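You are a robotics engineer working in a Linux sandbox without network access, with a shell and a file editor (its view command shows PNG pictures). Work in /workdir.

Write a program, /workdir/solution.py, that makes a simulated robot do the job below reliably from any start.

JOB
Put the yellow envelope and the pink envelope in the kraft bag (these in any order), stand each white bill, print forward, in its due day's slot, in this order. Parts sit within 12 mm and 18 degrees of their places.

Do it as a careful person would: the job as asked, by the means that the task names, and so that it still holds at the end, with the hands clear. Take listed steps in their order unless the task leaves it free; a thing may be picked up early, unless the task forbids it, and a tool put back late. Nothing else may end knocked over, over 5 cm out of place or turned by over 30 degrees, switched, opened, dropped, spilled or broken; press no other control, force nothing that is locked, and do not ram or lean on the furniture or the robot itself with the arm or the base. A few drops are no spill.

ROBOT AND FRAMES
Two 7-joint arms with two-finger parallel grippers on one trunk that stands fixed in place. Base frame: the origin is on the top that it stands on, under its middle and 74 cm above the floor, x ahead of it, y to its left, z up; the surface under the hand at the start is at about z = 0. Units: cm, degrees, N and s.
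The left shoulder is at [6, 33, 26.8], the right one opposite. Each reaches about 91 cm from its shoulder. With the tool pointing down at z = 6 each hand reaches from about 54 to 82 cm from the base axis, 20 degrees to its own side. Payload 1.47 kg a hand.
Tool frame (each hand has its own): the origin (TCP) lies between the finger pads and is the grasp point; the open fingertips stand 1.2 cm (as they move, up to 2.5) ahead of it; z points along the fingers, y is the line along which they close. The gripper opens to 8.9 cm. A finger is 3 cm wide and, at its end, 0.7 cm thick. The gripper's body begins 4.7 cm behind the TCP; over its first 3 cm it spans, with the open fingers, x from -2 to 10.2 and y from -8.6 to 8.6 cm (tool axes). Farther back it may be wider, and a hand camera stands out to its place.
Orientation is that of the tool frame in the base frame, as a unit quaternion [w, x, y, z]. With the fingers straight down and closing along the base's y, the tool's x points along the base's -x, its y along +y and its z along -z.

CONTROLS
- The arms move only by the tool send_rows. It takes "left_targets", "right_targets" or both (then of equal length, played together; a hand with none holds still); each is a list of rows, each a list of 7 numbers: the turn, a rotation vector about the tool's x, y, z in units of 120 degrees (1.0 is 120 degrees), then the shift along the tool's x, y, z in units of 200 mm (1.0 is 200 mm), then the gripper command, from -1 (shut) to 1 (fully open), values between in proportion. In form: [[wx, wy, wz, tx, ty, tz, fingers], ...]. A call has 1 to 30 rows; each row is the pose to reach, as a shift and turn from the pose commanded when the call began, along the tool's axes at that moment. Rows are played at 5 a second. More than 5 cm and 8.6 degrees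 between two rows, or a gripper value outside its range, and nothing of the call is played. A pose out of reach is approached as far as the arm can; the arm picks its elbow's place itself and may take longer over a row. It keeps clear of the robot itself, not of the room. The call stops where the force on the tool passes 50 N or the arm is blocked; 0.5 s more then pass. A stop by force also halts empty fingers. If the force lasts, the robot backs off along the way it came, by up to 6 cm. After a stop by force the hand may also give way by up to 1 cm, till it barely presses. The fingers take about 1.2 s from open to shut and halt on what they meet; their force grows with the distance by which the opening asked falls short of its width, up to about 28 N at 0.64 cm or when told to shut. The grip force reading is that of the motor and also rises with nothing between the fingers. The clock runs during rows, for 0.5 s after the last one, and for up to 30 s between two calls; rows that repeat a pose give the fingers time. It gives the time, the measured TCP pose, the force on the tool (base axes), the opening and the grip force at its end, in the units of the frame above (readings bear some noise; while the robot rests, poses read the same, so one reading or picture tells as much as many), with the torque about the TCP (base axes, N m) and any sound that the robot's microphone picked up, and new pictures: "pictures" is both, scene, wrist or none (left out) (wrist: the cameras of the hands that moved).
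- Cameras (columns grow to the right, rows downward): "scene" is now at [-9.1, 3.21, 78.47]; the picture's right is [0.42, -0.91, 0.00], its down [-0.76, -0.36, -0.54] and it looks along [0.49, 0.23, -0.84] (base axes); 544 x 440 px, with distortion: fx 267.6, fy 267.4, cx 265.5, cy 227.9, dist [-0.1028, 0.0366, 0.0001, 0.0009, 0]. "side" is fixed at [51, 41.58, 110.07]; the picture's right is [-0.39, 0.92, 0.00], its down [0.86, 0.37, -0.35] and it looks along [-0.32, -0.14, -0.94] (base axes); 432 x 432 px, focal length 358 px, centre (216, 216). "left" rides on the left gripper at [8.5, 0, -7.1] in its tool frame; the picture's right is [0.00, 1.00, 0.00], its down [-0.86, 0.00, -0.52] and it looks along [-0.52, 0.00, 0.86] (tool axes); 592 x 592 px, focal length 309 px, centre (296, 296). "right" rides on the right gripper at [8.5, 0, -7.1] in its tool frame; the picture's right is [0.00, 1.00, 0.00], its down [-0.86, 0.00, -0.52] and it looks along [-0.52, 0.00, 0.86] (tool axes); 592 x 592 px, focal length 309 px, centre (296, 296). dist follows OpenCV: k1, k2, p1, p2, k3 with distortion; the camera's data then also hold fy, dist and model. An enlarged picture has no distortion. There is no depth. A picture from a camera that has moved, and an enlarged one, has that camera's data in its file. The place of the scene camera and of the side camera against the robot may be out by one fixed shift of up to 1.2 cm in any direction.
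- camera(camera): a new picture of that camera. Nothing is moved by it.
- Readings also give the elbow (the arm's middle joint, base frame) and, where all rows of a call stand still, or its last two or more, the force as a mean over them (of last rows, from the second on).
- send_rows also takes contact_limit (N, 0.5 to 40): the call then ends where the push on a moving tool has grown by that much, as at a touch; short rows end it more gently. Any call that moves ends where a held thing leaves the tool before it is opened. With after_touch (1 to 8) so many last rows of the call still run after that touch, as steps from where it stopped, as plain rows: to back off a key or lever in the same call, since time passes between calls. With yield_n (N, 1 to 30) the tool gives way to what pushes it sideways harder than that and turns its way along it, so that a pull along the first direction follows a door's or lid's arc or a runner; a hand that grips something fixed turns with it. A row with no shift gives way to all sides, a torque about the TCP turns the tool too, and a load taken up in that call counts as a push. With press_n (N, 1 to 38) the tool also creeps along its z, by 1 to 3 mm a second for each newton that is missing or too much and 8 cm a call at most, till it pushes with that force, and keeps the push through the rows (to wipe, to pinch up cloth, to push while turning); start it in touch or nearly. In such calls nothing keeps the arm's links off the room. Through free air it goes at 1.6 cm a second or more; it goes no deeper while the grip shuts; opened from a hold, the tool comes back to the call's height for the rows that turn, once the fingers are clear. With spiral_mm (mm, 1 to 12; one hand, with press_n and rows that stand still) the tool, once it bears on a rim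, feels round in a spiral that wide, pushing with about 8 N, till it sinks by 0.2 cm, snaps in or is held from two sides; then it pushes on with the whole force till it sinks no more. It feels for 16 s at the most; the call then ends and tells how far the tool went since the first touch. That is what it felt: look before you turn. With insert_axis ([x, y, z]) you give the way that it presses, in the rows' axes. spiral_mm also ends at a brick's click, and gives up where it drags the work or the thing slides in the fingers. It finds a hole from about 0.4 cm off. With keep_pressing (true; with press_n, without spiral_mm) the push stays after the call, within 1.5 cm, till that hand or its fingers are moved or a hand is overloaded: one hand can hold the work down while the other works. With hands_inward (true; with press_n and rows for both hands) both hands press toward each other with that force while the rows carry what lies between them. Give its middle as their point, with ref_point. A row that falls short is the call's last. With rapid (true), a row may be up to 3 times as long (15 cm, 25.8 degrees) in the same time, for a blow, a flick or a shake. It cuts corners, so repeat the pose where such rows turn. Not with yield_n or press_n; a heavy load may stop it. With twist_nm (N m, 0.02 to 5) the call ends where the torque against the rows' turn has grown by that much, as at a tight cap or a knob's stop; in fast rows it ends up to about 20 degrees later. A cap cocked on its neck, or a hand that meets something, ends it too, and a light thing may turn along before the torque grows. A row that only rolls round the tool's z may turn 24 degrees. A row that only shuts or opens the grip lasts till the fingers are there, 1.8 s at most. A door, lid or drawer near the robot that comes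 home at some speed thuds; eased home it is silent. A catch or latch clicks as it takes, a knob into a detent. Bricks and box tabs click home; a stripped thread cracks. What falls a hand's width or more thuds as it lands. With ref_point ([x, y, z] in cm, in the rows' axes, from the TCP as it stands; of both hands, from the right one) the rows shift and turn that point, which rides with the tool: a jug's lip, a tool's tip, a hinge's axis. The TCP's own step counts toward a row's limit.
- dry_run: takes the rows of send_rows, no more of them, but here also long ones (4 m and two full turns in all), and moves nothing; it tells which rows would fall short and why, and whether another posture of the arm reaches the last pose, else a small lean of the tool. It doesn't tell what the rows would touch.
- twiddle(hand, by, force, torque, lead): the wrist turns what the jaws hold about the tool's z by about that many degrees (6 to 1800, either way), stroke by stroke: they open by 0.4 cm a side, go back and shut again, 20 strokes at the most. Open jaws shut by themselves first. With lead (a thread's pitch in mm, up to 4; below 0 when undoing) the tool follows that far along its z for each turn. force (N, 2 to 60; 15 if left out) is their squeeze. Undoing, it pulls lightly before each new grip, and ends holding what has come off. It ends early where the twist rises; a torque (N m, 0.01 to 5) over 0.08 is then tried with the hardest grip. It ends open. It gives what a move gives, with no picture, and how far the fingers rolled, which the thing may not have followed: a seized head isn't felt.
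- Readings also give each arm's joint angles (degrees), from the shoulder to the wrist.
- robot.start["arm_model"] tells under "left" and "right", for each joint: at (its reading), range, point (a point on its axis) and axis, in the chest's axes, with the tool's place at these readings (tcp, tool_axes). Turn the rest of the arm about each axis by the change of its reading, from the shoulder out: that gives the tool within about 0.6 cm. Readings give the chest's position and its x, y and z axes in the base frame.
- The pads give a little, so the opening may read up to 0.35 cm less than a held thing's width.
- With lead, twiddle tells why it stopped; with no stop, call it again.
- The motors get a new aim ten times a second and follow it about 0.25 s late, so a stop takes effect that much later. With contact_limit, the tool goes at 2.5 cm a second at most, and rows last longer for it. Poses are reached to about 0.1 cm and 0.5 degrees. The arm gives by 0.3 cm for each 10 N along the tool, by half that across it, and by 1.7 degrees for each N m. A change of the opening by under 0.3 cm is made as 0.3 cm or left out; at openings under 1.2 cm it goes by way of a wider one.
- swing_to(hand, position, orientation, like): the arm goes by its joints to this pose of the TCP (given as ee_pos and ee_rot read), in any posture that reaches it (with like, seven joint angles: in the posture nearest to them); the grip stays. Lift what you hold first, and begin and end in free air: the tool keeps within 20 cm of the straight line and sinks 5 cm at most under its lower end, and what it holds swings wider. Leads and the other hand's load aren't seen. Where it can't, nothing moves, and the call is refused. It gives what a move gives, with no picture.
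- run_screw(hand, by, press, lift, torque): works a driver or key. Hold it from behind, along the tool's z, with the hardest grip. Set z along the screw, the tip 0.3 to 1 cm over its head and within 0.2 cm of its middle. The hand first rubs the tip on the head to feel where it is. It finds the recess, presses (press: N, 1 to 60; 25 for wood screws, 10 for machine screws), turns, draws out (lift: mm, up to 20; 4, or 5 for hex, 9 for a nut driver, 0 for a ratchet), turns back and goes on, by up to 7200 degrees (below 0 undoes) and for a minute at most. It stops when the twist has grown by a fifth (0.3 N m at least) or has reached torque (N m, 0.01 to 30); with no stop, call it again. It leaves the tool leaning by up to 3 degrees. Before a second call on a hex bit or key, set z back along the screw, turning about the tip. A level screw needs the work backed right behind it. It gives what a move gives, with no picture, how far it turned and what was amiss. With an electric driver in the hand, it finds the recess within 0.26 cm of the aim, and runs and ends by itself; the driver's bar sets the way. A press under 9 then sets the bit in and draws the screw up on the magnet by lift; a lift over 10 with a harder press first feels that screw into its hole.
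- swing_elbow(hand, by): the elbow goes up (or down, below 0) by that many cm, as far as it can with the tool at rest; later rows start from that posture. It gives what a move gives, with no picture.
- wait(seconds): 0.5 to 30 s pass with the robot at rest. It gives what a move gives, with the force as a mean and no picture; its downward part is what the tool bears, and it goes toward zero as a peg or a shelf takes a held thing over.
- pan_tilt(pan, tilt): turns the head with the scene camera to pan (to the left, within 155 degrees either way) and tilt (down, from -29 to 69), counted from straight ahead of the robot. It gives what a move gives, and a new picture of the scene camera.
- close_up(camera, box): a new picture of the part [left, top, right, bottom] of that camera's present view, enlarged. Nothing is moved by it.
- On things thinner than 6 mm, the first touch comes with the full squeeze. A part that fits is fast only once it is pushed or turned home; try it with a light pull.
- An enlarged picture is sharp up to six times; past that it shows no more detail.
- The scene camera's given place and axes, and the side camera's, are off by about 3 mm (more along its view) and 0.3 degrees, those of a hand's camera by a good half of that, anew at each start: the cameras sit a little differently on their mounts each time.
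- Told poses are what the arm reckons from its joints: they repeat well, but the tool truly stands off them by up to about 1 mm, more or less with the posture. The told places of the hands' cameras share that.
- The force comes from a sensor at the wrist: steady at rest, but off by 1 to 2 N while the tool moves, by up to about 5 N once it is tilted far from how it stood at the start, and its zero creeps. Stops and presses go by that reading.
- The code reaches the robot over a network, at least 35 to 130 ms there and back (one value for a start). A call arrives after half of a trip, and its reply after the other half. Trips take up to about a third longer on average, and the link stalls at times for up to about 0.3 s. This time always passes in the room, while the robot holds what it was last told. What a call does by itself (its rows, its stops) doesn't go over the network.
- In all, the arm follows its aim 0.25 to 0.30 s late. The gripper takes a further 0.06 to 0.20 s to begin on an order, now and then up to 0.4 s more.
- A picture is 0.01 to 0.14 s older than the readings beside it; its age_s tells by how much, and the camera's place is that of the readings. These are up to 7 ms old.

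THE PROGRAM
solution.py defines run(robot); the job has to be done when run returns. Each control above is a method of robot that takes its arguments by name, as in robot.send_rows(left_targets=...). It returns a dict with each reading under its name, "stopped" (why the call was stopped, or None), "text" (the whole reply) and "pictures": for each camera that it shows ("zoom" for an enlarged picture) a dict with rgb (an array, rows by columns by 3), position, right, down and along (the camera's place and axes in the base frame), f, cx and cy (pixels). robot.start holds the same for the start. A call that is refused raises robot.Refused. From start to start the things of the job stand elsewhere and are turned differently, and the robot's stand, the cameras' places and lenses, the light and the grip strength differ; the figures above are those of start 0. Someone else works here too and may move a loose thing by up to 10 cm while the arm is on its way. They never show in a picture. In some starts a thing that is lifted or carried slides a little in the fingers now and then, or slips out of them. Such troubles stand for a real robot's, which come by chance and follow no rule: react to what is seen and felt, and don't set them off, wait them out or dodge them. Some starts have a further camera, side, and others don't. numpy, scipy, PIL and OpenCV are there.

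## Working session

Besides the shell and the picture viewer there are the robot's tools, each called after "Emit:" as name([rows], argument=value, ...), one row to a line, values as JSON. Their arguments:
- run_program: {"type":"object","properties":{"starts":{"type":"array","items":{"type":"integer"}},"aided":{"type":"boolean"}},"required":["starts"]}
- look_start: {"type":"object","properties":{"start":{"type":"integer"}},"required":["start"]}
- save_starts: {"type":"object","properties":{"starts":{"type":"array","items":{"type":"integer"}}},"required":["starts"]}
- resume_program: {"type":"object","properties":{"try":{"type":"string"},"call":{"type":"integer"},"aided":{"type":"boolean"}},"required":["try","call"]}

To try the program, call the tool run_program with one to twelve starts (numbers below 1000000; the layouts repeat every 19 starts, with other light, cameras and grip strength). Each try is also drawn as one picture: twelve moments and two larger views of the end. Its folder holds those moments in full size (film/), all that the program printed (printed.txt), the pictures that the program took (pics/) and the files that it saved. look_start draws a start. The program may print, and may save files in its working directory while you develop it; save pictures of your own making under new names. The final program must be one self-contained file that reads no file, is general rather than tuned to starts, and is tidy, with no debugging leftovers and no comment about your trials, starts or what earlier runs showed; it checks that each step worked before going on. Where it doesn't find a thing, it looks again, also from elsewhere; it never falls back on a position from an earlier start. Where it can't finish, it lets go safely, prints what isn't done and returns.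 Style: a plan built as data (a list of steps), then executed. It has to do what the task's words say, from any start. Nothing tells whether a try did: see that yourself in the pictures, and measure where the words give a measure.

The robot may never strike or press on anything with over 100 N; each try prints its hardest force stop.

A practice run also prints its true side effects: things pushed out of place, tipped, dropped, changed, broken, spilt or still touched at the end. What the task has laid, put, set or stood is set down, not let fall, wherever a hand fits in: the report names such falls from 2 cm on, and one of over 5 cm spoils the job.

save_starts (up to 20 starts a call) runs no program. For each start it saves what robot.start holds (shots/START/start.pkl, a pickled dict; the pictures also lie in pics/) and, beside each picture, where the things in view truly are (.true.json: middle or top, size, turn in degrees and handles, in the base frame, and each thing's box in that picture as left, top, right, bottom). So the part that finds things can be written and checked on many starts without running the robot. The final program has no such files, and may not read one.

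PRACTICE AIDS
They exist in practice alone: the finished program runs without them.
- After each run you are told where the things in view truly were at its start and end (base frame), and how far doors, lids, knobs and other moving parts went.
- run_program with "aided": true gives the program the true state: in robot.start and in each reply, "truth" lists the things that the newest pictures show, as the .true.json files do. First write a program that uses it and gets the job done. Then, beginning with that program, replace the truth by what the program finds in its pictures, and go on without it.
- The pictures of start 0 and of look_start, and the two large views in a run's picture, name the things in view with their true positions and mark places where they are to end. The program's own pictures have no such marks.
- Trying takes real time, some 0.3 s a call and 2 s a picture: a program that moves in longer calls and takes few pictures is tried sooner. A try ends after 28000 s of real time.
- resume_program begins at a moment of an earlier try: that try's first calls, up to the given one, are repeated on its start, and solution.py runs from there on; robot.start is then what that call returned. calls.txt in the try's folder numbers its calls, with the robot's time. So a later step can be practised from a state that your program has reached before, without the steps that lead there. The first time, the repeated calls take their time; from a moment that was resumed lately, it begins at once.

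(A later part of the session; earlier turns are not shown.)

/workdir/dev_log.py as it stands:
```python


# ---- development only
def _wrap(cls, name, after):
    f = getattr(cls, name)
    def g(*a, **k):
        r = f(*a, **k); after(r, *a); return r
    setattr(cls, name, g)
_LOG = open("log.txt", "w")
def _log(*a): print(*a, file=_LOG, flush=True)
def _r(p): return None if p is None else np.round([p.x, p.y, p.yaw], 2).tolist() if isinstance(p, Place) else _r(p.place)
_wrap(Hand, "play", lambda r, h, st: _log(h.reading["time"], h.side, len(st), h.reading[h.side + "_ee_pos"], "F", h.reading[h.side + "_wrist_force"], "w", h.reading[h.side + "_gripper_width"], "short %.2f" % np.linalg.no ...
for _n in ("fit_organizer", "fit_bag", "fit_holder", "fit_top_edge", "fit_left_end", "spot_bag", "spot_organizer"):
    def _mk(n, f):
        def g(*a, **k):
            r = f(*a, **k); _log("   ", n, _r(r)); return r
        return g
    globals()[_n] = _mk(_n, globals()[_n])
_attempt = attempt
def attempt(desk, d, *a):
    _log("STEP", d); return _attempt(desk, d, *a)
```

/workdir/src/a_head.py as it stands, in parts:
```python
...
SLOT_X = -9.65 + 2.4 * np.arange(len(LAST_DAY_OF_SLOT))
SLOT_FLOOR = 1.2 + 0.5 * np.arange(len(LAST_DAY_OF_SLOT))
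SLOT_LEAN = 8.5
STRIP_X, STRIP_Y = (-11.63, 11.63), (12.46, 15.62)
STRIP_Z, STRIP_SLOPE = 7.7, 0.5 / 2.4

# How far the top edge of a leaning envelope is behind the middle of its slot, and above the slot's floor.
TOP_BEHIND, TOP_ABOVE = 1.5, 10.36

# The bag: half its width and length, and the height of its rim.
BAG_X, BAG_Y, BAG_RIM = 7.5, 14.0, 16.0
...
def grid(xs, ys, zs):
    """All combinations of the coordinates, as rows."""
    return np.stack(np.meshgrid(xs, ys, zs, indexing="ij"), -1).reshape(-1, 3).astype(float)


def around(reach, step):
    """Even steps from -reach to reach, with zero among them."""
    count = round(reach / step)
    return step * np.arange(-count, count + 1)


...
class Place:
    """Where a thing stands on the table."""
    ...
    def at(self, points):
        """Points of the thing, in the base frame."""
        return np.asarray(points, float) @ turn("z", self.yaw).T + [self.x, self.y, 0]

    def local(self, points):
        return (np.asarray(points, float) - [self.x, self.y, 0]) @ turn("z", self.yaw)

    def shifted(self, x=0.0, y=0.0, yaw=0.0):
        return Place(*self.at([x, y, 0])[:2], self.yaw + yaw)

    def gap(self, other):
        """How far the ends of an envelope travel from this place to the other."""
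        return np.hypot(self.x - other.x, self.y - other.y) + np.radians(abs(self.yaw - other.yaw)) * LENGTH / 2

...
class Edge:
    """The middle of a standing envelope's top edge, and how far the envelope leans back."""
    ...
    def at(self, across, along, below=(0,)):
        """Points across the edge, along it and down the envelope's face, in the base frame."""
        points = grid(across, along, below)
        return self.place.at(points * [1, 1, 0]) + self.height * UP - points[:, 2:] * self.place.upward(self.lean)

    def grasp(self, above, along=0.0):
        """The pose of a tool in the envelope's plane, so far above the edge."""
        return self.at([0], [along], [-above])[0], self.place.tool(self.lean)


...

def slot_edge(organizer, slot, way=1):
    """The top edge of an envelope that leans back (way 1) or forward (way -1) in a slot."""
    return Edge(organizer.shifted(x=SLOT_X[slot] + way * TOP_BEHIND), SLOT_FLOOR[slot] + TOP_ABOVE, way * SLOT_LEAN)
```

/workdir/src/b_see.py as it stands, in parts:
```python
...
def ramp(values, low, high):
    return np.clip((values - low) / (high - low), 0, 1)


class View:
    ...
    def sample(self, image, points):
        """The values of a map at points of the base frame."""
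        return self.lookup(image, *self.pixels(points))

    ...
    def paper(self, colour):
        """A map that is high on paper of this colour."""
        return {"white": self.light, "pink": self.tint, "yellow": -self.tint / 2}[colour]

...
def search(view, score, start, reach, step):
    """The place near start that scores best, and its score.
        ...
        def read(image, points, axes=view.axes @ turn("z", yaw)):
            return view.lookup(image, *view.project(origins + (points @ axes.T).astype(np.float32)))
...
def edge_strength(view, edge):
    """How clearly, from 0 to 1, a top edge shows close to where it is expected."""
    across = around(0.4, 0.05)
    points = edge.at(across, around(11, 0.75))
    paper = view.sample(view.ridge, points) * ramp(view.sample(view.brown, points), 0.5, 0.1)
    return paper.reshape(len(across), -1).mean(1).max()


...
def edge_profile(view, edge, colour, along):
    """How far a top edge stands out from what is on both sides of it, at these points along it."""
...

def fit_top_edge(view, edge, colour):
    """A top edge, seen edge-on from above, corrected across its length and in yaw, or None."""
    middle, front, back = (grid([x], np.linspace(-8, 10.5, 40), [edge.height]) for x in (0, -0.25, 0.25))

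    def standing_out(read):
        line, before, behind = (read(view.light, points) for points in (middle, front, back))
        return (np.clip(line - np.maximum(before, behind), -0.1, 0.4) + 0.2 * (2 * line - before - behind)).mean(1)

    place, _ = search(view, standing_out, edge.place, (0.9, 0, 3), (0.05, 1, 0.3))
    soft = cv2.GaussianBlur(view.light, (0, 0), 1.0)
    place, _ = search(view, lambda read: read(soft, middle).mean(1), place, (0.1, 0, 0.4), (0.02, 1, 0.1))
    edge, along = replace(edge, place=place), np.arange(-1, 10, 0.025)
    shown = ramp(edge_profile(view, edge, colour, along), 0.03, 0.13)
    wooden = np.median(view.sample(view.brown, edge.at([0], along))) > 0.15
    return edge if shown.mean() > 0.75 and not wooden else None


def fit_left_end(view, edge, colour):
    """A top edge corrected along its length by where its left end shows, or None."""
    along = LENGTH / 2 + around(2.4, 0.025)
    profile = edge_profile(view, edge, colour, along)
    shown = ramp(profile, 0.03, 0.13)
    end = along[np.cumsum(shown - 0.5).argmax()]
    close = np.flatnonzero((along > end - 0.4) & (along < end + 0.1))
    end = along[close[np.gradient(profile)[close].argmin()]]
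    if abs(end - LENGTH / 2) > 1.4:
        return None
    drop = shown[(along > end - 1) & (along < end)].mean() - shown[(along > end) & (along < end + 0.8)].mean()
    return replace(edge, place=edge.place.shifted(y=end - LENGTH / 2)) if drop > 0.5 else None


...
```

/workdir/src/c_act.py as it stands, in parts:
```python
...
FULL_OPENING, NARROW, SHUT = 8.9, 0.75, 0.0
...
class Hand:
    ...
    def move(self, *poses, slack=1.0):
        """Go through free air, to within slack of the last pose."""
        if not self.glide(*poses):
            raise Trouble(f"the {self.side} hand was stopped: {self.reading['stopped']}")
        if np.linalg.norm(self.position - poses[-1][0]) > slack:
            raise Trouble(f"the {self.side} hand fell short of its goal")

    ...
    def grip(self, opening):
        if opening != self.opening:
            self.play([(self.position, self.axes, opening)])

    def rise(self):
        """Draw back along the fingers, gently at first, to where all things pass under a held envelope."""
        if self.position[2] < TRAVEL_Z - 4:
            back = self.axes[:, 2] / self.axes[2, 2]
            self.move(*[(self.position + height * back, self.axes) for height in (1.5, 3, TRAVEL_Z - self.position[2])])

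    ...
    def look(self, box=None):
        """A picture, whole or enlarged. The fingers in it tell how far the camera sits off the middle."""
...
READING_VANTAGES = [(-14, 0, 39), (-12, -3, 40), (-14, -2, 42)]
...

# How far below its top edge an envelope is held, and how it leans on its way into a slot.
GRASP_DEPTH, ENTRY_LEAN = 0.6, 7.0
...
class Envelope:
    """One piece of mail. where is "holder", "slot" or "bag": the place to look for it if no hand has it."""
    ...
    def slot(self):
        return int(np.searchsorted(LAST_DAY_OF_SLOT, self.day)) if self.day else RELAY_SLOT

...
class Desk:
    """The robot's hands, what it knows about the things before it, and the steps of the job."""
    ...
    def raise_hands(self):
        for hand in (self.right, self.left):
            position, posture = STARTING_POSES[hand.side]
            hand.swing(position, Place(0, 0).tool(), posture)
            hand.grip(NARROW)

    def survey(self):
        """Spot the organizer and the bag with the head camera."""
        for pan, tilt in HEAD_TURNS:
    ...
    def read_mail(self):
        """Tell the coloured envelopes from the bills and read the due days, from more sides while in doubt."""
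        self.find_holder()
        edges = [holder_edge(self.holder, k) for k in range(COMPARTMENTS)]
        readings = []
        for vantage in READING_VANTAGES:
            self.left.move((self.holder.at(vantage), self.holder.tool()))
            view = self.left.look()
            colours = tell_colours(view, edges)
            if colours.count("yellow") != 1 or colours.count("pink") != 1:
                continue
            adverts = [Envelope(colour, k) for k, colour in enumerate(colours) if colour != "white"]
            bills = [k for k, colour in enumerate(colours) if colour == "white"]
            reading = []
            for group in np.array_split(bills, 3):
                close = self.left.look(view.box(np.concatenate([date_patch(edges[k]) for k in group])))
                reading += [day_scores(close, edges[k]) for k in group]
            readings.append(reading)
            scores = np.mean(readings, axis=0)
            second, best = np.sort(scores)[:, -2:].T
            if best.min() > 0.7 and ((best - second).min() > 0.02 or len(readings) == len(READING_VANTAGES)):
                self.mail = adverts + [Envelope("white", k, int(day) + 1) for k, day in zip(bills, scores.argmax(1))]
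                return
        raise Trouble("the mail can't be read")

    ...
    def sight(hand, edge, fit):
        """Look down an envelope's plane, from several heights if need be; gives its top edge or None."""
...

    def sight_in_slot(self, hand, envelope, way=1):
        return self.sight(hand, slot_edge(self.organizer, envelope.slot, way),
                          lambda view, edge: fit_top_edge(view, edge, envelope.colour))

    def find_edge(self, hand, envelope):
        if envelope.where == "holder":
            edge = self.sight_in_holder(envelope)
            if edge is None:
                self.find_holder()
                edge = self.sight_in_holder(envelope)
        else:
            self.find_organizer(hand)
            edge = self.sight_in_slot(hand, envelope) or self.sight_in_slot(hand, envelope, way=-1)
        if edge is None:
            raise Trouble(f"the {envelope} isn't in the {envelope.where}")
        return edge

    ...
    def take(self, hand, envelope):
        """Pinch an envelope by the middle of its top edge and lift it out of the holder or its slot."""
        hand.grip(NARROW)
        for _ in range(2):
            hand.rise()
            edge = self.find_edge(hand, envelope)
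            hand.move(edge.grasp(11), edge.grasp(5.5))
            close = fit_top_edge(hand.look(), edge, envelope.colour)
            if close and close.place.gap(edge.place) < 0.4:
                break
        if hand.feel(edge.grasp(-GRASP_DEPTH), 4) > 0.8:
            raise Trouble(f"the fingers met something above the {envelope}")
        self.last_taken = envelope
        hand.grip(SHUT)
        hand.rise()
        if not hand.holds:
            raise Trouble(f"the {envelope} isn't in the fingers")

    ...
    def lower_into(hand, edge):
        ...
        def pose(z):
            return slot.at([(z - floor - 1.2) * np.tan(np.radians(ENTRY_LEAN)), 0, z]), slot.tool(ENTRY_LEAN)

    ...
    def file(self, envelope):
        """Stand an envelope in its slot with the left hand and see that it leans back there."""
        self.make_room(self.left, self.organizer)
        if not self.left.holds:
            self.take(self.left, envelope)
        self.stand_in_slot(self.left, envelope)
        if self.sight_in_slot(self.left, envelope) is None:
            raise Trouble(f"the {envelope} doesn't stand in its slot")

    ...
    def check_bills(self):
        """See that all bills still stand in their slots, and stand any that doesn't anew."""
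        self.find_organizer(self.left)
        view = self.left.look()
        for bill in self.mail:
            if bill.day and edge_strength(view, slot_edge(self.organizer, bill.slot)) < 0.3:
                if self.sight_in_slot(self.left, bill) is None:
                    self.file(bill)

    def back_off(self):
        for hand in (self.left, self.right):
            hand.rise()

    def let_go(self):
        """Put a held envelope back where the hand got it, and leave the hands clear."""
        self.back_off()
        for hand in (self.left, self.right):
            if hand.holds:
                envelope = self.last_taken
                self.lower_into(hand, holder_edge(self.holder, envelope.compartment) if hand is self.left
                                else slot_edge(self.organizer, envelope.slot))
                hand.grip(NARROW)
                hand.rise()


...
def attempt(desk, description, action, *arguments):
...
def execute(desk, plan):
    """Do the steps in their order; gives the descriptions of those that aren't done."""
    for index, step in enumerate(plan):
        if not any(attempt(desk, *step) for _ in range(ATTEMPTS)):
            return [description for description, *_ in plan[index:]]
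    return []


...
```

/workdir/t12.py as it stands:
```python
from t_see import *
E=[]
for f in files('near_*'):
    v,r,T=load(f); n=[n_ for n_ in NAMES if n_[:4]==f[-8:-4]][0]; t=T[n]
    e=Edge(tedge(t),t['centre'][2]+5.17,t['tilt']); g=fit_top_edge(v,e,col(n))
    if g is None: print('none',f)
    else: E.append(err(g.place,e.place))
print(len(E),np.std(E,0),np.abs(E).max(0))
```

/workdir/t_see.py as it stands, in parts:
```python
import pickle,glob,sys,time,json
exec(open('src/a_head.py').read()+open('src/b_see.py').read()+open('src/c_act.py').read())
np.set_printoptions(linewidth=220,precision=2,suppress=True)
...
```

Emit:
run_program(starts=[3,8], aided=true)

```text
start 3: the program ran to its end; ended at 583 s after 407 calls; force stops 0; side effects: none; picture: runs/018_start3/film.png
truly, at the start (base frame, cm): yellow envelope middle [20.3, 36.8, 6.4], turned -92.0 degrees; kraft bag middle [42.8, -27.5, 6.4]; pink envelope middle [22.5, 36.4, 6.8], turned -92.0 degrees; rent bill middle [31.3, 36.8, 8.4], turned -92.0 degrees; phone bill middle [37.9, 36.5, 9.6], turned -92.0 degrees; water bill middle [26.9, 36.4, 7.6], turned -92.0 degrees; dentist bill middle [42.3, 36.5, 10.4], turned -92.0 degrees; power bill middle [35.7, 36.5, 9.2], turned -92.0 degrees; gym bill middle [40.1, 35.9, 10.0], turned -92.0 degrees; gas bill middle [24.7, 37.0, 7.2], turned -92.0 degrees; insurance bill middle [33.5, 36.1, 8.8], turned -92.0 degrees; cable bill middle [29.1, 36.5, 8.0], turned -92.0 degrees; bill organizer middle [35.8, 5.0, 5.0], turned -90.0 degrees; letter holder middle [30.7, 36.5, 4.9], turned -92.0 degrees
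truly, at the end (base frame, cm): yellow envelope middle [40.5, -27.0, 0.1], turned -90.0 degrees; kraft bag middle [42.5, -27.4, 6.4]; pink envelope middle [44.5, -27.0, 0.2], turned -89.0 degrees; rent bill middle [26.9, 5.2, 6.4], turned -90.0 degrees; phone bill middle [29.3, 4.9, 6.9], turned -90.0 degrees; water bill middle [31.7, 5.1, 7.4], turned -90.0 degrees; dentist bill middle [34.1, 5.0, 7.9], turned -90.0 degrees; power bill middle [36.5, 4.9, 8.4], turned -90.0 degrees; gym bill middle [38.9, 5.0, 8.9], turned -90.0 degrees; gas bill middle [41.3, 5.1, 9.4], turned -90.0 degrees; insurance bill middle [43.6, 5.3, 9.9], turned -90.0 degrees; cable bill middle [29.2, 36.7, 8.0], turned -92.0 degrees; letter holder middle [30.7, 36.5, 4.9], turned -92.0 degrees; bill organizer middle [35.8, 5.0, 5.0], turned -90.0 degrees; short upright middle [28.9, -50.2, 3.6], turned -90.0 degrees
Trying to stand the bill due on day 1 in its slot: the bill due on day 1 doesn't go into its slot
Trying to stand the bill due on day 5 in its slot: the bill due on day 5 doesn't go into its slot
Trying to stand the bill due on day 9 in its slot: the bill due on day 9 doesn't go into its slot
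Trying to stand the bill due on day 15 in its slot: the bill due on day 15 doesn't go into its slot
Trying to stand the bill due on day 16 in its slot: the bill due on day 16 isn't in the fingers
Trying to stand the bill due on day 20 in its slot: injected slip
Trying to stand the bill due on day 28 in its slot: the bill due on day 28 doesn't go into its slot
Trying to stand the bill due on day 28 in its slot: the bill due on day 28 doesn't go into its slot
Trying to stand the bill due on day 28 in its slot: the bill due on day 28 doesn't go into its slot
Not done: stand the bill due on day 28 in its slot; check the bills

start 8: the program ran to its end; ended at 504 s after 353 calls; force stops 0; side effects: none; picture: runs/018_start8/film.png
truly, at the start (base frame, cm): yellow envelope middle [17.5, 33.0, 6.4], turned -82.0 degrees; kraft bag middle [32.8, -32.5, 6.4]; pink envelope middle [19.7, 33.1, 6.8], turned -82.0 degrees; rent bill middle [28.3, 35.0, 8.4], turned -82.0 degrees; phone bill middle [34.9, 35.8, 9.6], turned -82.0 degrees; water bill middle [24.1, 33.8, 7.6], turned -82.0 degrees; dentist bill middle [39.2, 36.6, 10.4], turned -82.0 degrees; power bill middle [32.7, 35.4, 9.2], turned -82.0 degrees; gym bill middle [37.2, 35.6, 10.0], turned -82.0 degrees; gas bill middle [21.8, 34.1, 7.2], turned -82.0 degrees; insurance bill middle [30.6, 34.6, 8.8], turned -82.0 degrees; cable bill middle [26.2, 34.3, 8.0], turned -82.0 degrees; bill organizer middle [25.8, 0.0, 5.0], turned -90.0 degrees; letter holder middle [27.7, 34.6, 4.9], turned -82.0 degrees
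truly, at the end (base frame, cm): yellow envelope middle [31.0, -32.6, 0.1], turned -89.0 degrees; kraft bag middle [33.1, -32.4, 6.4]; pink envelope middle [35.0, -32.3, 0.2], turned -90.0 degrees; rent bill middle [16.9, 0.1, 6.4], turned -90.0 degrees; phone bill middle [19.2, -0.2, 6.9], turned -90.0 degrees; water bill middle [21.6, -0.1, 7.4], turned -90.0 degrees; dentist bill middle [24.0, 0.0, 7.9], turned -90.0 degrees; power bill middle [26.4, 0.2, 8.4], turned -90.0 degrees; gym bill middle [28.9, 0.1, 8.9], turned -90.0 degrees; gas bill middle [30.3, 0.0, 9.5], turned -90.0 degrees; insurance bill middle [30.7, 34.8, 8.8], turned -81.0 degrees; cable bill middle [26.3, 34.3, 8.0], turned -81.0 degrees; bill organizer middle [25.8, 0.0, 5.0], turned -90.0 degrees; letter holder middle [27.8, 34.6, 4.9], turned -81.0 degrees
Trying to stand the bill due on day 1 in its slot: the bill due on day 1 doesn't go into its slot
Trying to stand the bill due on day 5 in its slot: the bill due on day 5 doesn't go into its slot
Trying to stand the bill due on day 9 in its slot: the bill due on day 9 doesn't go into its slot
Trying to stand the bill due on day 11 in its slot: the bill due on day 11 doesn't go into its slot
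Trying to stand the bill due on day 16 in its slot: the bill due on day 16 isn't in the fingers
Trying to stand the bill due on day 20 in its slot: injected slip
Trying to stand the bill due on day 20 in its slot: the fingers met something above the bill due on day 20
Trying to stand the bill due on day 20 in its slot: the fingers met something above the bill due on day 20
Not done: stand the bill due on day 20 in its slot; stand the bill due on day 23 in its slot; stand the bill due on day 28 in its slot; check the bills
```

```bash
cd /workdir && for d in runs/018_start3 runs/018_start8; do echo $d; awk '/STEP stand the bill due on day 1 /,/STEP stand the bill due on day 16/' $d/log.txt | grep -B1 "TRUTH feel\|STEP" | grep -v "^--" | grep -v "^TRUTH \[" | cut -c1-112 | paste - - | cut -c1-200 | sed 's/short.*TRUTH feel//' ; done | grep -v "^STEP\|fit_"; awk '/STEP stand the bill due on day 20/,/STEP let/' runs/018_start8/log.txt | cut -c1-130 | tail -42 | head -26
```

```text
runs/018_start3
TRUTH feel [('rent bill', [26.8, 5.7, 10.8], 7, [5.5, 16.1])]	206.6 left 4 [27.38, 5.71, 15.35] F [-0.1, -0.2, 0.0] w 0.15 short 6.70 stopped in row 2 (left hand): the force 
TRUTH feel [('rent bill', [26.9, 6.1, 10.7], 7, [5.4, 16.1])]	213.2 left 4 [27.32, 4.9, 15.21] F [-0.1, -0.4, -0.1] w 0.15 short 6.56 stopped in row 2 (left hand): the force 
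TRUTH feel [('rent bill', [26.8, 5.4, 10.6], 7, [5.1, 16.2])]	STEP stand the bill due on day 1 in its slot
222.9 left 4 [26.99, 4.63, 11.63] F [1.2, -0.4, -0.7] w 0.15  [('rent bill', [26.5, 5.1, 7.0], 7, [1.5, 12.5])]
TRUTH feel [('phone bill', [29.3, 3.6, 11.4], 7, [6.2, 16.7])]	251.9 left 4 [29.73, 3.51, 15.85] F [-0.4, -0.6, 0.1] w 0.15 short 6.70 stopped in row 2 (left hand): the force 
TRUTH feel [('phone bill', [29.2, 3.9, 11.3], 7, [5.9, 16.6])]	258.5 left 4 [29.69, 2.73, 15.75] F [0.0, -0.3, -0.1] w 0.15 short 6.59 stopped in row 2 (left hand): the force 
TRUTH feel [('phone bill', [29.2, 3.1, 11.2], 7, [5.7, 16.6])]	STEP stand the bill due on day 5 in its slot
268.1 left 4 [29.53, 4.62, 11.67] F [-0.1, -0.1, 0.1] w 0.15  [('phone bill', [29.0, 5.0, 7.1], 7, [1.7, 12.5])]
TRUTH feel [('water bill', [32.9, 5.0, 12.2], 7, [6.9, 17.4])]	296.7 left 4 [33.45, 4.97, 16.78] F [-0.8, -0.1, 1.3] w 0.15 short 7.14 stopped in row 2 (left hand): the force 
TRUTH feel [('water bill', [32.9, 5.4, 12.1], 7, [6.9, 17.4])]	303.0 left 4 [33.38, 4.25, 16.78] F [-0.5, -0.1, 1.0] w 0.15 short 7.13 stopped in row 1 (left hand): the force 
TRUTH feel [('water bill', [32.8, 4.7, 12.1], 7, [6.9, 17.3])]	STEP stand the bill due on day 9 in its slot
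312.9 left 4 [31.74, 4.61, 12.15] F [0.7, -0.3, 0.0] w 0.15  [('water bill', [31.3, 5.1, 7.5], 6, [2.2, 12.7])]
TRUTH feel [('dentist bill', [34.0, 5.0, 8.0], 7, [2.7, 13.3])]	STEP stand the bill due on day 15 in its slot
358.7 left 4 [36.37, 4.61, 16.52] F [0.7, -0.8, 0.5] w 0.15  [('power bill', [35.9, 4.9, 11.9], 7, [6.6, 17.2])]
365.5 left 4 [36.4, 4.89, 16.37] F [0.5, -0.9, 0.2] w 0.15  [('power bill', [35.9, 5.2, 11.7], 6, [6.4, 17.0])]
371.8 left 4 [36.48, 4.18, 17.48] F [-0.1, -0.4, 0.0] w 0.15  [('power bill', [36.0, 4.5, 12.8], 7, [7.6, 18.1])]
TRUTH feel [('power bill', [36.1, 4.9, 8.7], 6, [3.5, 14.0])]	STEP stand the bill due on day 16 in its slot
runs/018_start8
TRUTH feel [('rent bill', [17.0, 0.7, 10.8], 7, [5.5, 16.1])]	210.2 left 4 [17.67, 1.34, 15.49] F [0.1, -0.4, 0.6] w 0.17 short 6.84 stopped in row 2 (left hand): the force o
TRUTH feel [('rent bill', [17.1, 1.2, 10.8], 7, [5.4, 16.3])]	216.9 left 4 [17.69, 0.46, 15.37] F [-0.2, -0.4, 0.6] w 0.17 short 6.72 stopped in row 2 (left hand): the force 
TRUTH feel [('rent bill', [17.1, 0.3, 10.7], 7, [5.2, 16.2])]	STEP stand the bill due on day 1 in its slot
227.0 left 4 [17.21, 0.14, 11.41] F [0.1, -0.6, 0.9] w 0.17  [('rent bill', [16.7, 0.0, 6.7], 7, [1.2, 12.3])]
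TRUTH feel [('phone bill', [19.6, -1.5, 11.4], 7, [6.2, 16.7])]	257.6 left 4 [20.17, -0.97, 15.94] F [-0.4, -0.3, 0.8] w 0.17 short 6.80 stopped in row 2 (left hand): the force
TRUTH feel [('phone bill', [19.6, -1.2, 11.4], 7, [5.9, 16.8])]	264.4 left 4 [20.07, -1.73, 15.74] F [0.0, 0.7, 0.3] w 0.17 short 6.59 stopped in row 2 (left hand): the force o
TRUTH feel [('phone bill', [19.5, -1.9, 11.2], 7, [5.6, 16.7])]	STEP stand the bill due on day 5 in its slot
274.6 left 4 [19.56, 0.1, 11.8] F [0.1, 0.1, 0.9] w 0.17  [('phone bill', [19.0, -0.1, 7.2], 7, [1.8, 12.6])]
TRUTH feel [('water bill', [23.3, 0.0, 11.7], 6, [6.4, 17.0])]	304.0 left 4 [23.79, 0.53, 17.39] F [0.0, 0.0, 0.8] w 0.17 short 7.74 stopped in row 1 (left hand): the force on
TRUTH feel [('water bill', [23.2, 0.4, 12.1], 7, [6.8, 17.5])]	310.6 left 4 [23.86, -0.17, 16.93] F [0.9, 0.2, 0.7] w 0.17 short 7.30 stopped in row 1 (left hand): the force o
TRUTH feel [('water bill', [23.3, -0.3, 11.6], 6, [6.3, 17.0])]	STEP stand the bill due on day 9 in its slot
320.4 left 4 [22.03, 0.09, 12.81] F [-0.2, 0.1, 0.7] w 0.17  [('water bill', [21.4, -0.1, 7.5], 7, [2.2, 12.8])]
TRUTH feel [('dentist bill', [24.5, 0.0, 11.2], 8, [5.9, 16.4])]	350.6 left 4 [25.36, 0.61, 17.09] F [0.4, 0.0, 0.8] w 0.17 short 6.94 stopped in row 2 (left hand): the force on
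TRUTH feel [('dentist bill', [24.8, 0.5, 12.4], 7, [7.1, 17.8])]	357.3 left 4 [25.21, -0.24, 16.42] F [-0.1, -0.2, 1.0] w 0.17 short 6.26 stopped in row 2 (left hand): the force
TRUTH feel [('dentist bill', [24.6, -0.4, 11.8], 7, [6.4, 17.2])]	STEP stand the bill due on day 11 in its slot
366.9 left 4 [24.35, 0.16, 12.69] F [0.3, 0.1, 0.5] w 0.17  [('dentist bill', [23.8, 0.0, 8.0], 7, [2.7, 13.4])]
TRUTH feel [('power bill', [26.2, -0.1, 11.4], 7, [6.1, 16.8])]	398.4 left 4 [26.61, 0.52, 14.77] F [2.4, 0.3, 0.4] w 0.17 short 4.12 stopped in row 2 (left hand): the force on
TRUTH feel [('power bill', [26.1, 0.3, 10.1], 6, [4.7, 15.5])]	STEP stand the bill due on day 16 in its slot
469.8 left 4 [33.97, 1.69, 27.86] F [0.6, 0.7, 0.9] w 0.82 short 0.03  []
    fit_top_edge None
471.0 left 2 [34.6, 0.7, 31.78] F [0.3, 0.2, 1.0] w 0.82 short 0.05  []
    fit_top_edge None
472.2 left 2 [35.17, 1.65, 35.78] F [0.3, 0.0, 0.8] w 0.82 short 0.02  []
    fit_top_edge None
473.8 left 4 [26.95, 1.69, 27.88] F [0.2, 0.1, 1.2] w 0.82 short 0.07  []
    fit_top_edge [29.47, 0.16, -0.0]
475.4 left 4 [28.65, 0.15, 19.94] F [1.0, 0.8, 1.1] w 0.82 short 0.06  []
    fit_top_edge [30.02, 0.16, -0.2]
477.2 left 5 [27.0, 0.13, 31.03] F [0.8, 0.2, 1.0] w 0.82 short 0.04  []
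478.5 left 3 [25.72, 4.16, 30.98] F [0.8, 0.2, 1.2] w 0.82 short 0.03  []
    fit_organizer [25.75, 0.16, 0.07]
480.2 left 4 [34.0, 1.65, 27.89] F [0.5, 0.1, 0.7] w 0.82 short 0.05  []
    fit_top_edge None
481.5 left 2 [34.57, 0.7, 31.79] F [0.7, 0.2, 1.0] w 0.82 short 0.04  []
    fit_top_edge None
482.7 left 2 [35.23, 1.67, 35.82] F [0.5, 0.3, 1.3] w 0.82 short 0.09  []
    fit_top_edge None
484.3 left 4 [26.93, 1.65, 27.85] F [0.9, 0.2, 1.1] w 0.82 short 0.08  []
    fit_top_edge [29.5, 0.16, 0.07]
485.9 left 4 [28.7, 0.12, 20.03] F [0.7, 0.3, 0.8] w 0.82 short 0.05  []
    fit_top_edge [30.03, 0.16, -0.03]
488.3 left 3 [29.19, 0.12, 17.06] F [0.2, 0.4, 1.6] w 0.82 short 3.12 stopped in row 2 (left hand): the force on the tool changed 
TRUTH [('gas bill', [30.3, 0.0, 9.5], 2, [4.2, 14.7])]
STEP stand the bill due on day 20 in its slot
```

```bash
cd /workdir && python - <<'EOF'
def edit(path,*pairs):
    s=open(path).read()
    for a,b in pairs:
        assert s.count(a)==1,(a,s.count(a)); s=s.replace(a,b)
    open(path,'w').write(s)
edit('src/a_head.py',
("SLOT_LEAN = 8.5\n",""),
('''# How far the top edge of a leaning envelope is behind the middle of its slot, and above the slot's floor.
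TOP_BEHIND, TOP_ABOVE = 1.5, 10.36
''','''# The top edge of an envelope that leans back is so far behind its slot's middle and above its floor.
# Whatever its lean, the envelope crosses the slot's middle at about the height of PIVOT.
TOP_BEHIND, TOP_ABOVE, PIVOT = 1.4, 10.36, 1.2
'''),
('''def slot_edge(organizer, slot, way=1):
    """The top edge of an envelope that leans back (way 1) or forward (way -1) in a slot."""
    return Edge(organizer.shifted(x=SLOT_X[slot] + way * TOP_BEHIND), SLOT_FLOOR[slot] + TOP_ABOVE, way * SLOT_LEAN)
''','''def lean_in_slot(behind):
    return np.degrees(np.arctan2(behind, TOP_ABOVE - PIVOT))


def slot_edge(organizer, slot, behind=TOP_BEHIND):
    return Edge(organizer.shifted(x=SLOT_X[slot] + behind), SLOT_FLOOR[slot] + TOP_ABOVE, lean_in_slot(behind))
'''))
s=open('src/b_see.py').read()
a=s.index('def fit_top_edge'); b=s.index('def fit_left_end')
s=s[:a]+'''def trace_edge(view, edge):
    """A top edge, seen edge-on from above, moved across and turned onto the brightest line close by."""
    middle, front, back = (grid([x], np.linspace(-8, 10.5, 40), [edge.height]) for x in (0, -0.25, 0.25))

    def standing_out(read):
        line, before, behind = (read(view.light, points) for points in (middle, front, back))
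        return (np.clip(line - np.maximum(before, behind), -0.1, 0.4) + 0.2 * (2 * line - before - behind)).mean(1)

    place, _ = search(view, standing_out, edge.place, (0.9, 0, 3), (0.05, 1, 0.3))
    soft = cv2.GaussianBlur(view.light, (0, 0), 1.0)
    place, _ = search(view, lambda read: read(soft, middle).mean(1), place, (0.1, 0, 0.4), (0.02, 1, 0.1))
    return replace(edge, place=place)


def fit_top_edge(view, edge, colour):
    """The traced top edge if it is of paper and shows along its length, or None."""
    edge, along = trace_edge(view, edge), np.arange(-8, 10, 0.025)
    shown = ramp(edge_profile(view, edge, colour, along), 0.03, 0.13)
    wooden = np.median(view.sample(view.brown, edge.at([0], along))) > 0.15
    return edge if shown.mean() > 0.75 and not wooden else None


'''+s[b:]
open('src/b_see.py','w').write(s)
edit('src/c_act.py',
('''    def sight_in_slot(self, hand, envelope, way=1):
        return self.sight(hand, slot_edge(self.organizer, envelope.slot, way),
                          lambda view, edge: fit_top_edge(view, edge, envelope.colour))
''','''    def sight_in_slot(self, hand, envelope, behind=TOP_BEHIND):
        def fit(view, edge):
            found = fit_top_edge(view, edge, envelope.colour)
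            if found is None:
                return None
            return replace(found, lean=lean_in_slot(behind + edge.place.local(found.place.at([0, 0, 0]))[0]))

        return self.sight(hand, slot_edge(self.organizer, envelope.slot, behind), fit)
'''),
('''            edge = self.sight_in_slot(hand, envelope) or self.sight_in_slot(hand, envelope, way=-1)
''','''            edge = (self.sight_in_slot(hand, envelope) or self.sight_in_slot(hand, envelope, 0)
                    or self.sight_in_slot(hand, envelope, -TOP_BEHIND))
'''),
('''            close = fit_top_edge(hand.look(), edge, envelope.colour)
            if close and close.place.gap(edge.place) < 0.4:
                break
''','''            view = hand.look()
            if trace_edge(view, edge).place.gap(edge.place) < 0.35:
                break
        else:
            edge = fit_top_edge(view, edge, envelope.colour) or edge
            hand.move(edge.grasp(5.5))
'''),
("(z - floor - 1.2)","(z - floor - PIVOT)"))
EOF
sed -i 's/g=fit_top_edge(v,e,col(n))/g=trace_edge(v,e)/' t12.py; python t12.py; python t11.py 2>&1 | cut -c1-24 | tail -10 | tr '\n' ';'; echo; sed -i 's/"fit_left_end", /"fit_left_end", "trace_edge", /' dev_log.py
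python - <<'EOF'
import re,numpy as np,glob
G=[]
for d in glob.glob('/workdir/runs/018_*'):
    L=open(d+'/log.txt').read().split('\n')
    for i,l in enumerate(L):
        if 'fit_left_end [' in l and 'fit_top_edge' in L[i+2]:
            a=eval(l.split('end')[1]); b=eval(L[i+2].split('edge')[1]); G.append(np.subtract(b,a) if b else [9,9,9])
print(np.round(G,2).T)
EOF
grep -n "" runs/018_start8/calls.txt | awk '$2>415 && $2<440' | tr '\n' ' '; grep -n -A3 "STEP stand the bill due on day 20" runs/018_start8/log.txt | cut -c1-100
```

```text
112 [0.16 0.   0.24] [0.39 0.   0.5 ]
holder yellow  16 16 [ 0;relay yellow   16 16 [ 0;holder pink    16 16 [ 0;holder ghost   160 0 [na;relay pink     16 16 [ 0;holder white   144 144 [;stood yellow   16 16 [ 0;ghost          64 0 [nan;stood pink     16 16 [ 0;stood white    48 48 [ 0;
[[ 0.06  0.08  0.06  0.03  0.04  0.04  0.04  0.06  0.04  0.08  0.02  0.03
   0.03  0.03 -0.02 -0.02  0.01  0.02 -0.02  0.03  0.05  0.03]
 [-0.01 -0.01  0.    0.   -0.01 -0.01 -0.01  0.    0.    0.    0.    0.
   0.01  0.    0.   -0.01  0.01  0.01  0.    0.    0.01  0.  ]
 [-0.1   0.    0.1   0.1   0.1   0.    0.1  -0.1   0.    0.    0.1   0.
   0.1  -0.1  -0.3   0.   -0.1   0.1  -0.1   0.    0.    0.  ]]
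276:276 415.5 s send_rows 277:277 416.8 s send_rows 278:278 418.5 s send_rows 279:279 419.5 s send_rows 280:280 420.6 s send_rows 281:281 420.7 s camera 282:282 422.2 s send_rows 283:283 422.3 s camera 284:284 425.7 s send_rows 285:285 426.9 s send_rows 286:286 429.0 s send_rows 287:287 431.4 s send_rows 288:288 431.5 s camera 289:289 432.9 s send_rows 290:290 434.4 s send_rows 291:291 438.3 s send_rows 292:292 439.7 s send_rows 340:STEP stand the bill due on day 20 in its slot
341-445.4 left 9 [25.15, 35.34, 27.85] F [0.4, -0.1, 1.2] w 0.82 short 0.13  []
342-    fit_top_edge [22.91, 33.47, 8.59]
343-    fit_left_end [22.79, 34.21, 8.59]
--
358:STEP stand the bill due on day 20 in its slot
359-465.5 left 5 [33.56, 0.18, 31.05] F [0.5, 0.4, 1.1] w 0.0 short 0.09  []
360-466.8 left 1 [33.55, 0.16, 31.05] F [0.4, 0.4, 1.2] w 0.82 short 0.02  []
361-468.0 left 3 [25.73, 4.12, 31.03] F [0.8, 0.5, 1.2] w 0.82 short 0.04  []
--
388:STEP stand the bill due on day 20 in its slot
389-490.1 left 6 [26.99, 0.2, 31.01] F [0.7, 0.0, 1.1] w 0.82 short 0.16  []
390-491.4 left 3 [25.78, 4.16, 31.0] F [0.4, 0.4, 0.8] w 0.82 short 0.04  []
391-    fit_organizer [25.77, 0.15, 0.1]
```

```bash
cd /workdir && awk '$2>460 && $2<468' runs/018_start8/calls.txt; grep "fit_holder" runs/018_start8/log.txt | tail -1; cat > exp_tail3.py <<'EOF'


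def run(robot):
    global ENTRY_LEAN
    desk = Desk(robot); desk.left.opening = SHUT; desk.right.opening = NARROW
    desk.organizer = Place(25.75, 0.16, 0); desk.holder = Place(29.4, 34.8, 8.4); desk.bag = Place(33, -32.5)
    days = [0, 0, 20, 9, 28, 1, 23, 15, 5, 16, 11]
    desk.mail = [Envelope("white" if d else "pink", k, d, "bag" if not d else "slot" if d <= 20 else "holder") for k, d in enumerate(days)]
    print(execute(desk, [("gas", desk.file, desk.mail[2])]))
    ENTRY_LEAN = -6.0
    attempt(desk, "forward", desk.file, desk.mail[6])
    print([(x["name"], x["centre"], x.get("tilt")) for x in desk.left.reading["truth"] if "insur" in x["name"]])
    ENTRY_LEAN = 7.0
    print(execute(desk, [("check", desk.check_bills)] ) if False else execute(desk, [("insurance", desk.file, desk.mail[6]), ("cable", desk.file, desk.mail[4]), ("check", desk.check_bills)]))
EOF
sed -i 's/desk.left.reading\["truth"\] if/(lambda t: t["things"] if isinstance(t, dict) else t)(desk.left.reading["truth"]) if/' exp_tail3.py
cat src/a_head.py src/b_see.py src/c_act.py dev_log.py exp_tail3.py > solution.py
```

```text
307 460.2 s send_rows
308 461.6 s send_rows
309 462.6 s send_rows
310 463.9 s send_rows
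311 465.5 s send_rows
312 466.8 s send_rows
    fit_holder [29.31, 34.42, 8.49]
```

Emit:
resume_program(try="runs/018_start8", call=311, aided=true)

```text
start 8: the program ran to its end; ended at 649 s after 177 calls; force stops 0; side effects: bill gym is still touched; picture: runs/019_start8/film.png
truly, at the start (base frame, cm): yellow envelope middle [17.5, 33.0, 6.4], turned -82.0 degrees; kraft bag middle [32.8, -32.5, 6.4]; pink envelope middle [19.7, 33.1, 6.8], turned -82.0 degrees; rent bill middle [28.3, 35.0, 8.4], turned -82.0 degrees; phone bill middle [34.9, 35.8, 9.6], turned -82.0 degrees; water bill middle [24.1, 33.8, 7.6], turned -82.0 degrees; dentist bill middle [39.2, 36.6, 10.4], turned -82.0 degrees; power bill middle [32.7, 35.4, 9.2], turned -82.0 degrees; gym bill middle [37.2, 35.6, 10.0], turned -82.0 degrees; gas bill middle [21.8, 34.1, 7.2], turned -82.0 degrees; insurance bill middle [30.6, 34.6, 8.8], turned -82.0 degrees; cable bill middle [26.2, 34.3, 8.0], turned -82.0 degrees; bill organizer middle [25.8, 0.0, 5.0], turned -90.0 degrees; letter holder middle [27.7, 34.6, 4.9], turned -82.0 degrees
truly, at the end (base frame, cm): yellow envelope middle [31.0, -32.6, 0.1], turned -89.0 degrees; kraft bag middle [33.1, -32.4, 6.4]; pink envelope middle [35.0, -32.3, 0.2], turned -90.0 degrees; rent bill middle [16.9, 0.1, 6.4], turned -90.0 degrees; phone bill middle [19.3, -0.2, 6.9], turned -90.0 degrees; water bill middle [21.7, -0.1, 7.4], turned -90.0 degrees; dentist bill middle [24.1, 0.0, 7.9], turned -90.0 degrees; power bill middle [26.4, 0.2, 8.4], turned -90.0 degrees; gym bill middle [28.9, 0.1, 8.9], turned -90.0 degrees; gas bill middle [30.2, 0.0, 9.5], turned -90.0 degrees; insurance bill middle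 [33.6, 0.1, 9.9], turned -90.0 degrees; cable bill middle [36.0, 0.1, 10.4], turned -90.0 degrees; bill organizer middle [25.8, 0.0, 5.0], turned -90.0 degrees; letter holder middle [27.9, 34.6, 4.9], turned -81.0 degrees
Trying to gas: the fingers met something above the bill due on day 20
Trying to gas: the fingers met something above the bill due on day 20
Trying to gas: the fingers met something above the bill due on day 20
['gas']
Trying to forward: the bill due on day 23 doesn't stand in its slot
[('insurance bill', [32.5, 0.1, 9.9], 6)]
Trying to check: the fingers met something above the bill due on day 20
Trying to check: the fingers met something above the bill due on day 20
Trying to check: the fingers met something above the bill due on day 20
['check']
```

```bash
cd /workdir && python - <<'EOF'
def edit(path,*pairs):
    s=open(path).read()
    for a,b in pairs:
        assert s.count(a)==1,(a,s.count(a)); s=s.replace(a,b)
    open(path,'w').write(s)
s=open('src/c_act.py').read()
a=s.index('    def sight_in_slot'); b=s.index('    def find_edge')
s=s[:a]+'''    def sight_in_slot(self, hand, envelope):
        """Look for it leaning back, then upright, then forward unless another envelope leans there."""
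        crowded = any(other.where == "slot" and other.slot == envelope.slot - 1 for other in self.mail)
        for behind in (TOP_BEHIND, 0.3) if crowded else (TOP_BEHIND, 0.3, -TOP_BEHIND):
            edge = self.sight(hand, slot_edge(self.organizer, envelope.slot, behind),
                              lambda view, expected: fit_top_edge(view, expected, envelope.colour))
            if edge:
                top = self.organizer.local(edge.place.at([0, 0, 0]))
                return replace(edge, lean=lean_in_slot(top[0] - SLOT_X[envelope.slot]))
        return None

    def stands(self, envelope):
        edge = self.sight_in_slot(self.left, envelope)
        return edge is not None and edge.lean > -5

'''+s[b:]
open('src/c_act.py','w').write(s)
edit('src/c_act.py',
('''            edge = (self.sight_in_slot(hand, envelope) or self.sight_in_slot(hand, envelope, 0)
                    or self.sight_in_slot(hand, envelope, -TOP_BEHIND))
''','''            edge = self.sight_in_slot(hand, envelope)
'''),
('''with the left hand and see that it leans back there."""''','''with the left hand and see that it stands there."""'''),
('''        if not self.left.holds:
            self.take(self.left, envelope)
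''','''        if not self.left.holds:
            if envelope.where == "slot" and self.stands(envelope):
                return
            self.take(self.left, envelope)
'''),
("        if self.sight_in_slot(self.left, envelope) is None:\n","        if not self.stands(envelope):\n"),
('''                if self.sight_in_slot(self.left, bill) is None:
                    self.file(bill)
''','''                self.file(bill)
'''),
('''        hand.grip(NARROW)
        for _ in range(2):
            hand.rise()
            edge = self.find_edge''','''        for _ in range(2):
            hand.rise()
            edge = self.find_edge'''),
('''    def back_off(self):
        for hand in (self.left, self.right):
            hand.rise()
''','''    def back_off(self):
        """Lift both hands clear, and ready the empty ones for the next pinch."""
        for hand in (self.left, self.right):
            hand.rise()
            if hand.opening != FULL_OPENING and not hand.holds:
                hand.grip(NARROW)
'''),
('''on its way into a slot.''','''on its way into a slot.'''),
("or len(readings) == len(READING_VANTAGES)):","or vantage == READING_VANTAGES[-1]):"),
('''        """Put a held envelope back where the hand got it, and leave the hands clear."""
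        self.back_off()
''','''        """Put a held envelope back where the hand got it, and leave the hands clear."""
'''))
EOF
cat >> dev_log.py <<'EOF'
_ds = day_scores
def day_scores(v, e):
    r = _ds(v, e); o = np.argsort(r)[::-1]; _log("    day", o[0] + 1, "%.3f" % r[o[0]], o[1] + 1, "%.3f" % (r[o[0]] - r[o[1]])); return r
_es = Desk.check_bills
def _cb(self):
    _es(self); v = self.left.look(); _log("    strengths", [round(float(edge_strength(v, slot_edge(self.organizer, k))), 2) for k in range(9)])
Desk.check_bills = _cb
_bw = by_bag_wall
def by_bag_wall(view, bag, way):
    _log("    wall %.2f" % view.sample(view.brown, bag.at(grid([-way * BAG_X], np.arange(0, 10), np.arange(3, 8)))).mean()); return _bw(view, bag, way)
_lb = lies_in_bag
def lies_in_bag(view, bag, colour):
    _log("    inbag %.2f" % np.percentile(view.sample(view.paper(colour), bag.at(grid(around(6, 1), around(9, 1), [0.3]))), 65)); return _lb(view, bag, colour)
EOF
cat src/a_head.py src/b_see.py src/c_act.py dev_log.py > solution.py && python -c "import ast;ast.parse(open('solution.py').read())"; awk 'length>120' src/*.py
```

```text
(no output)
```

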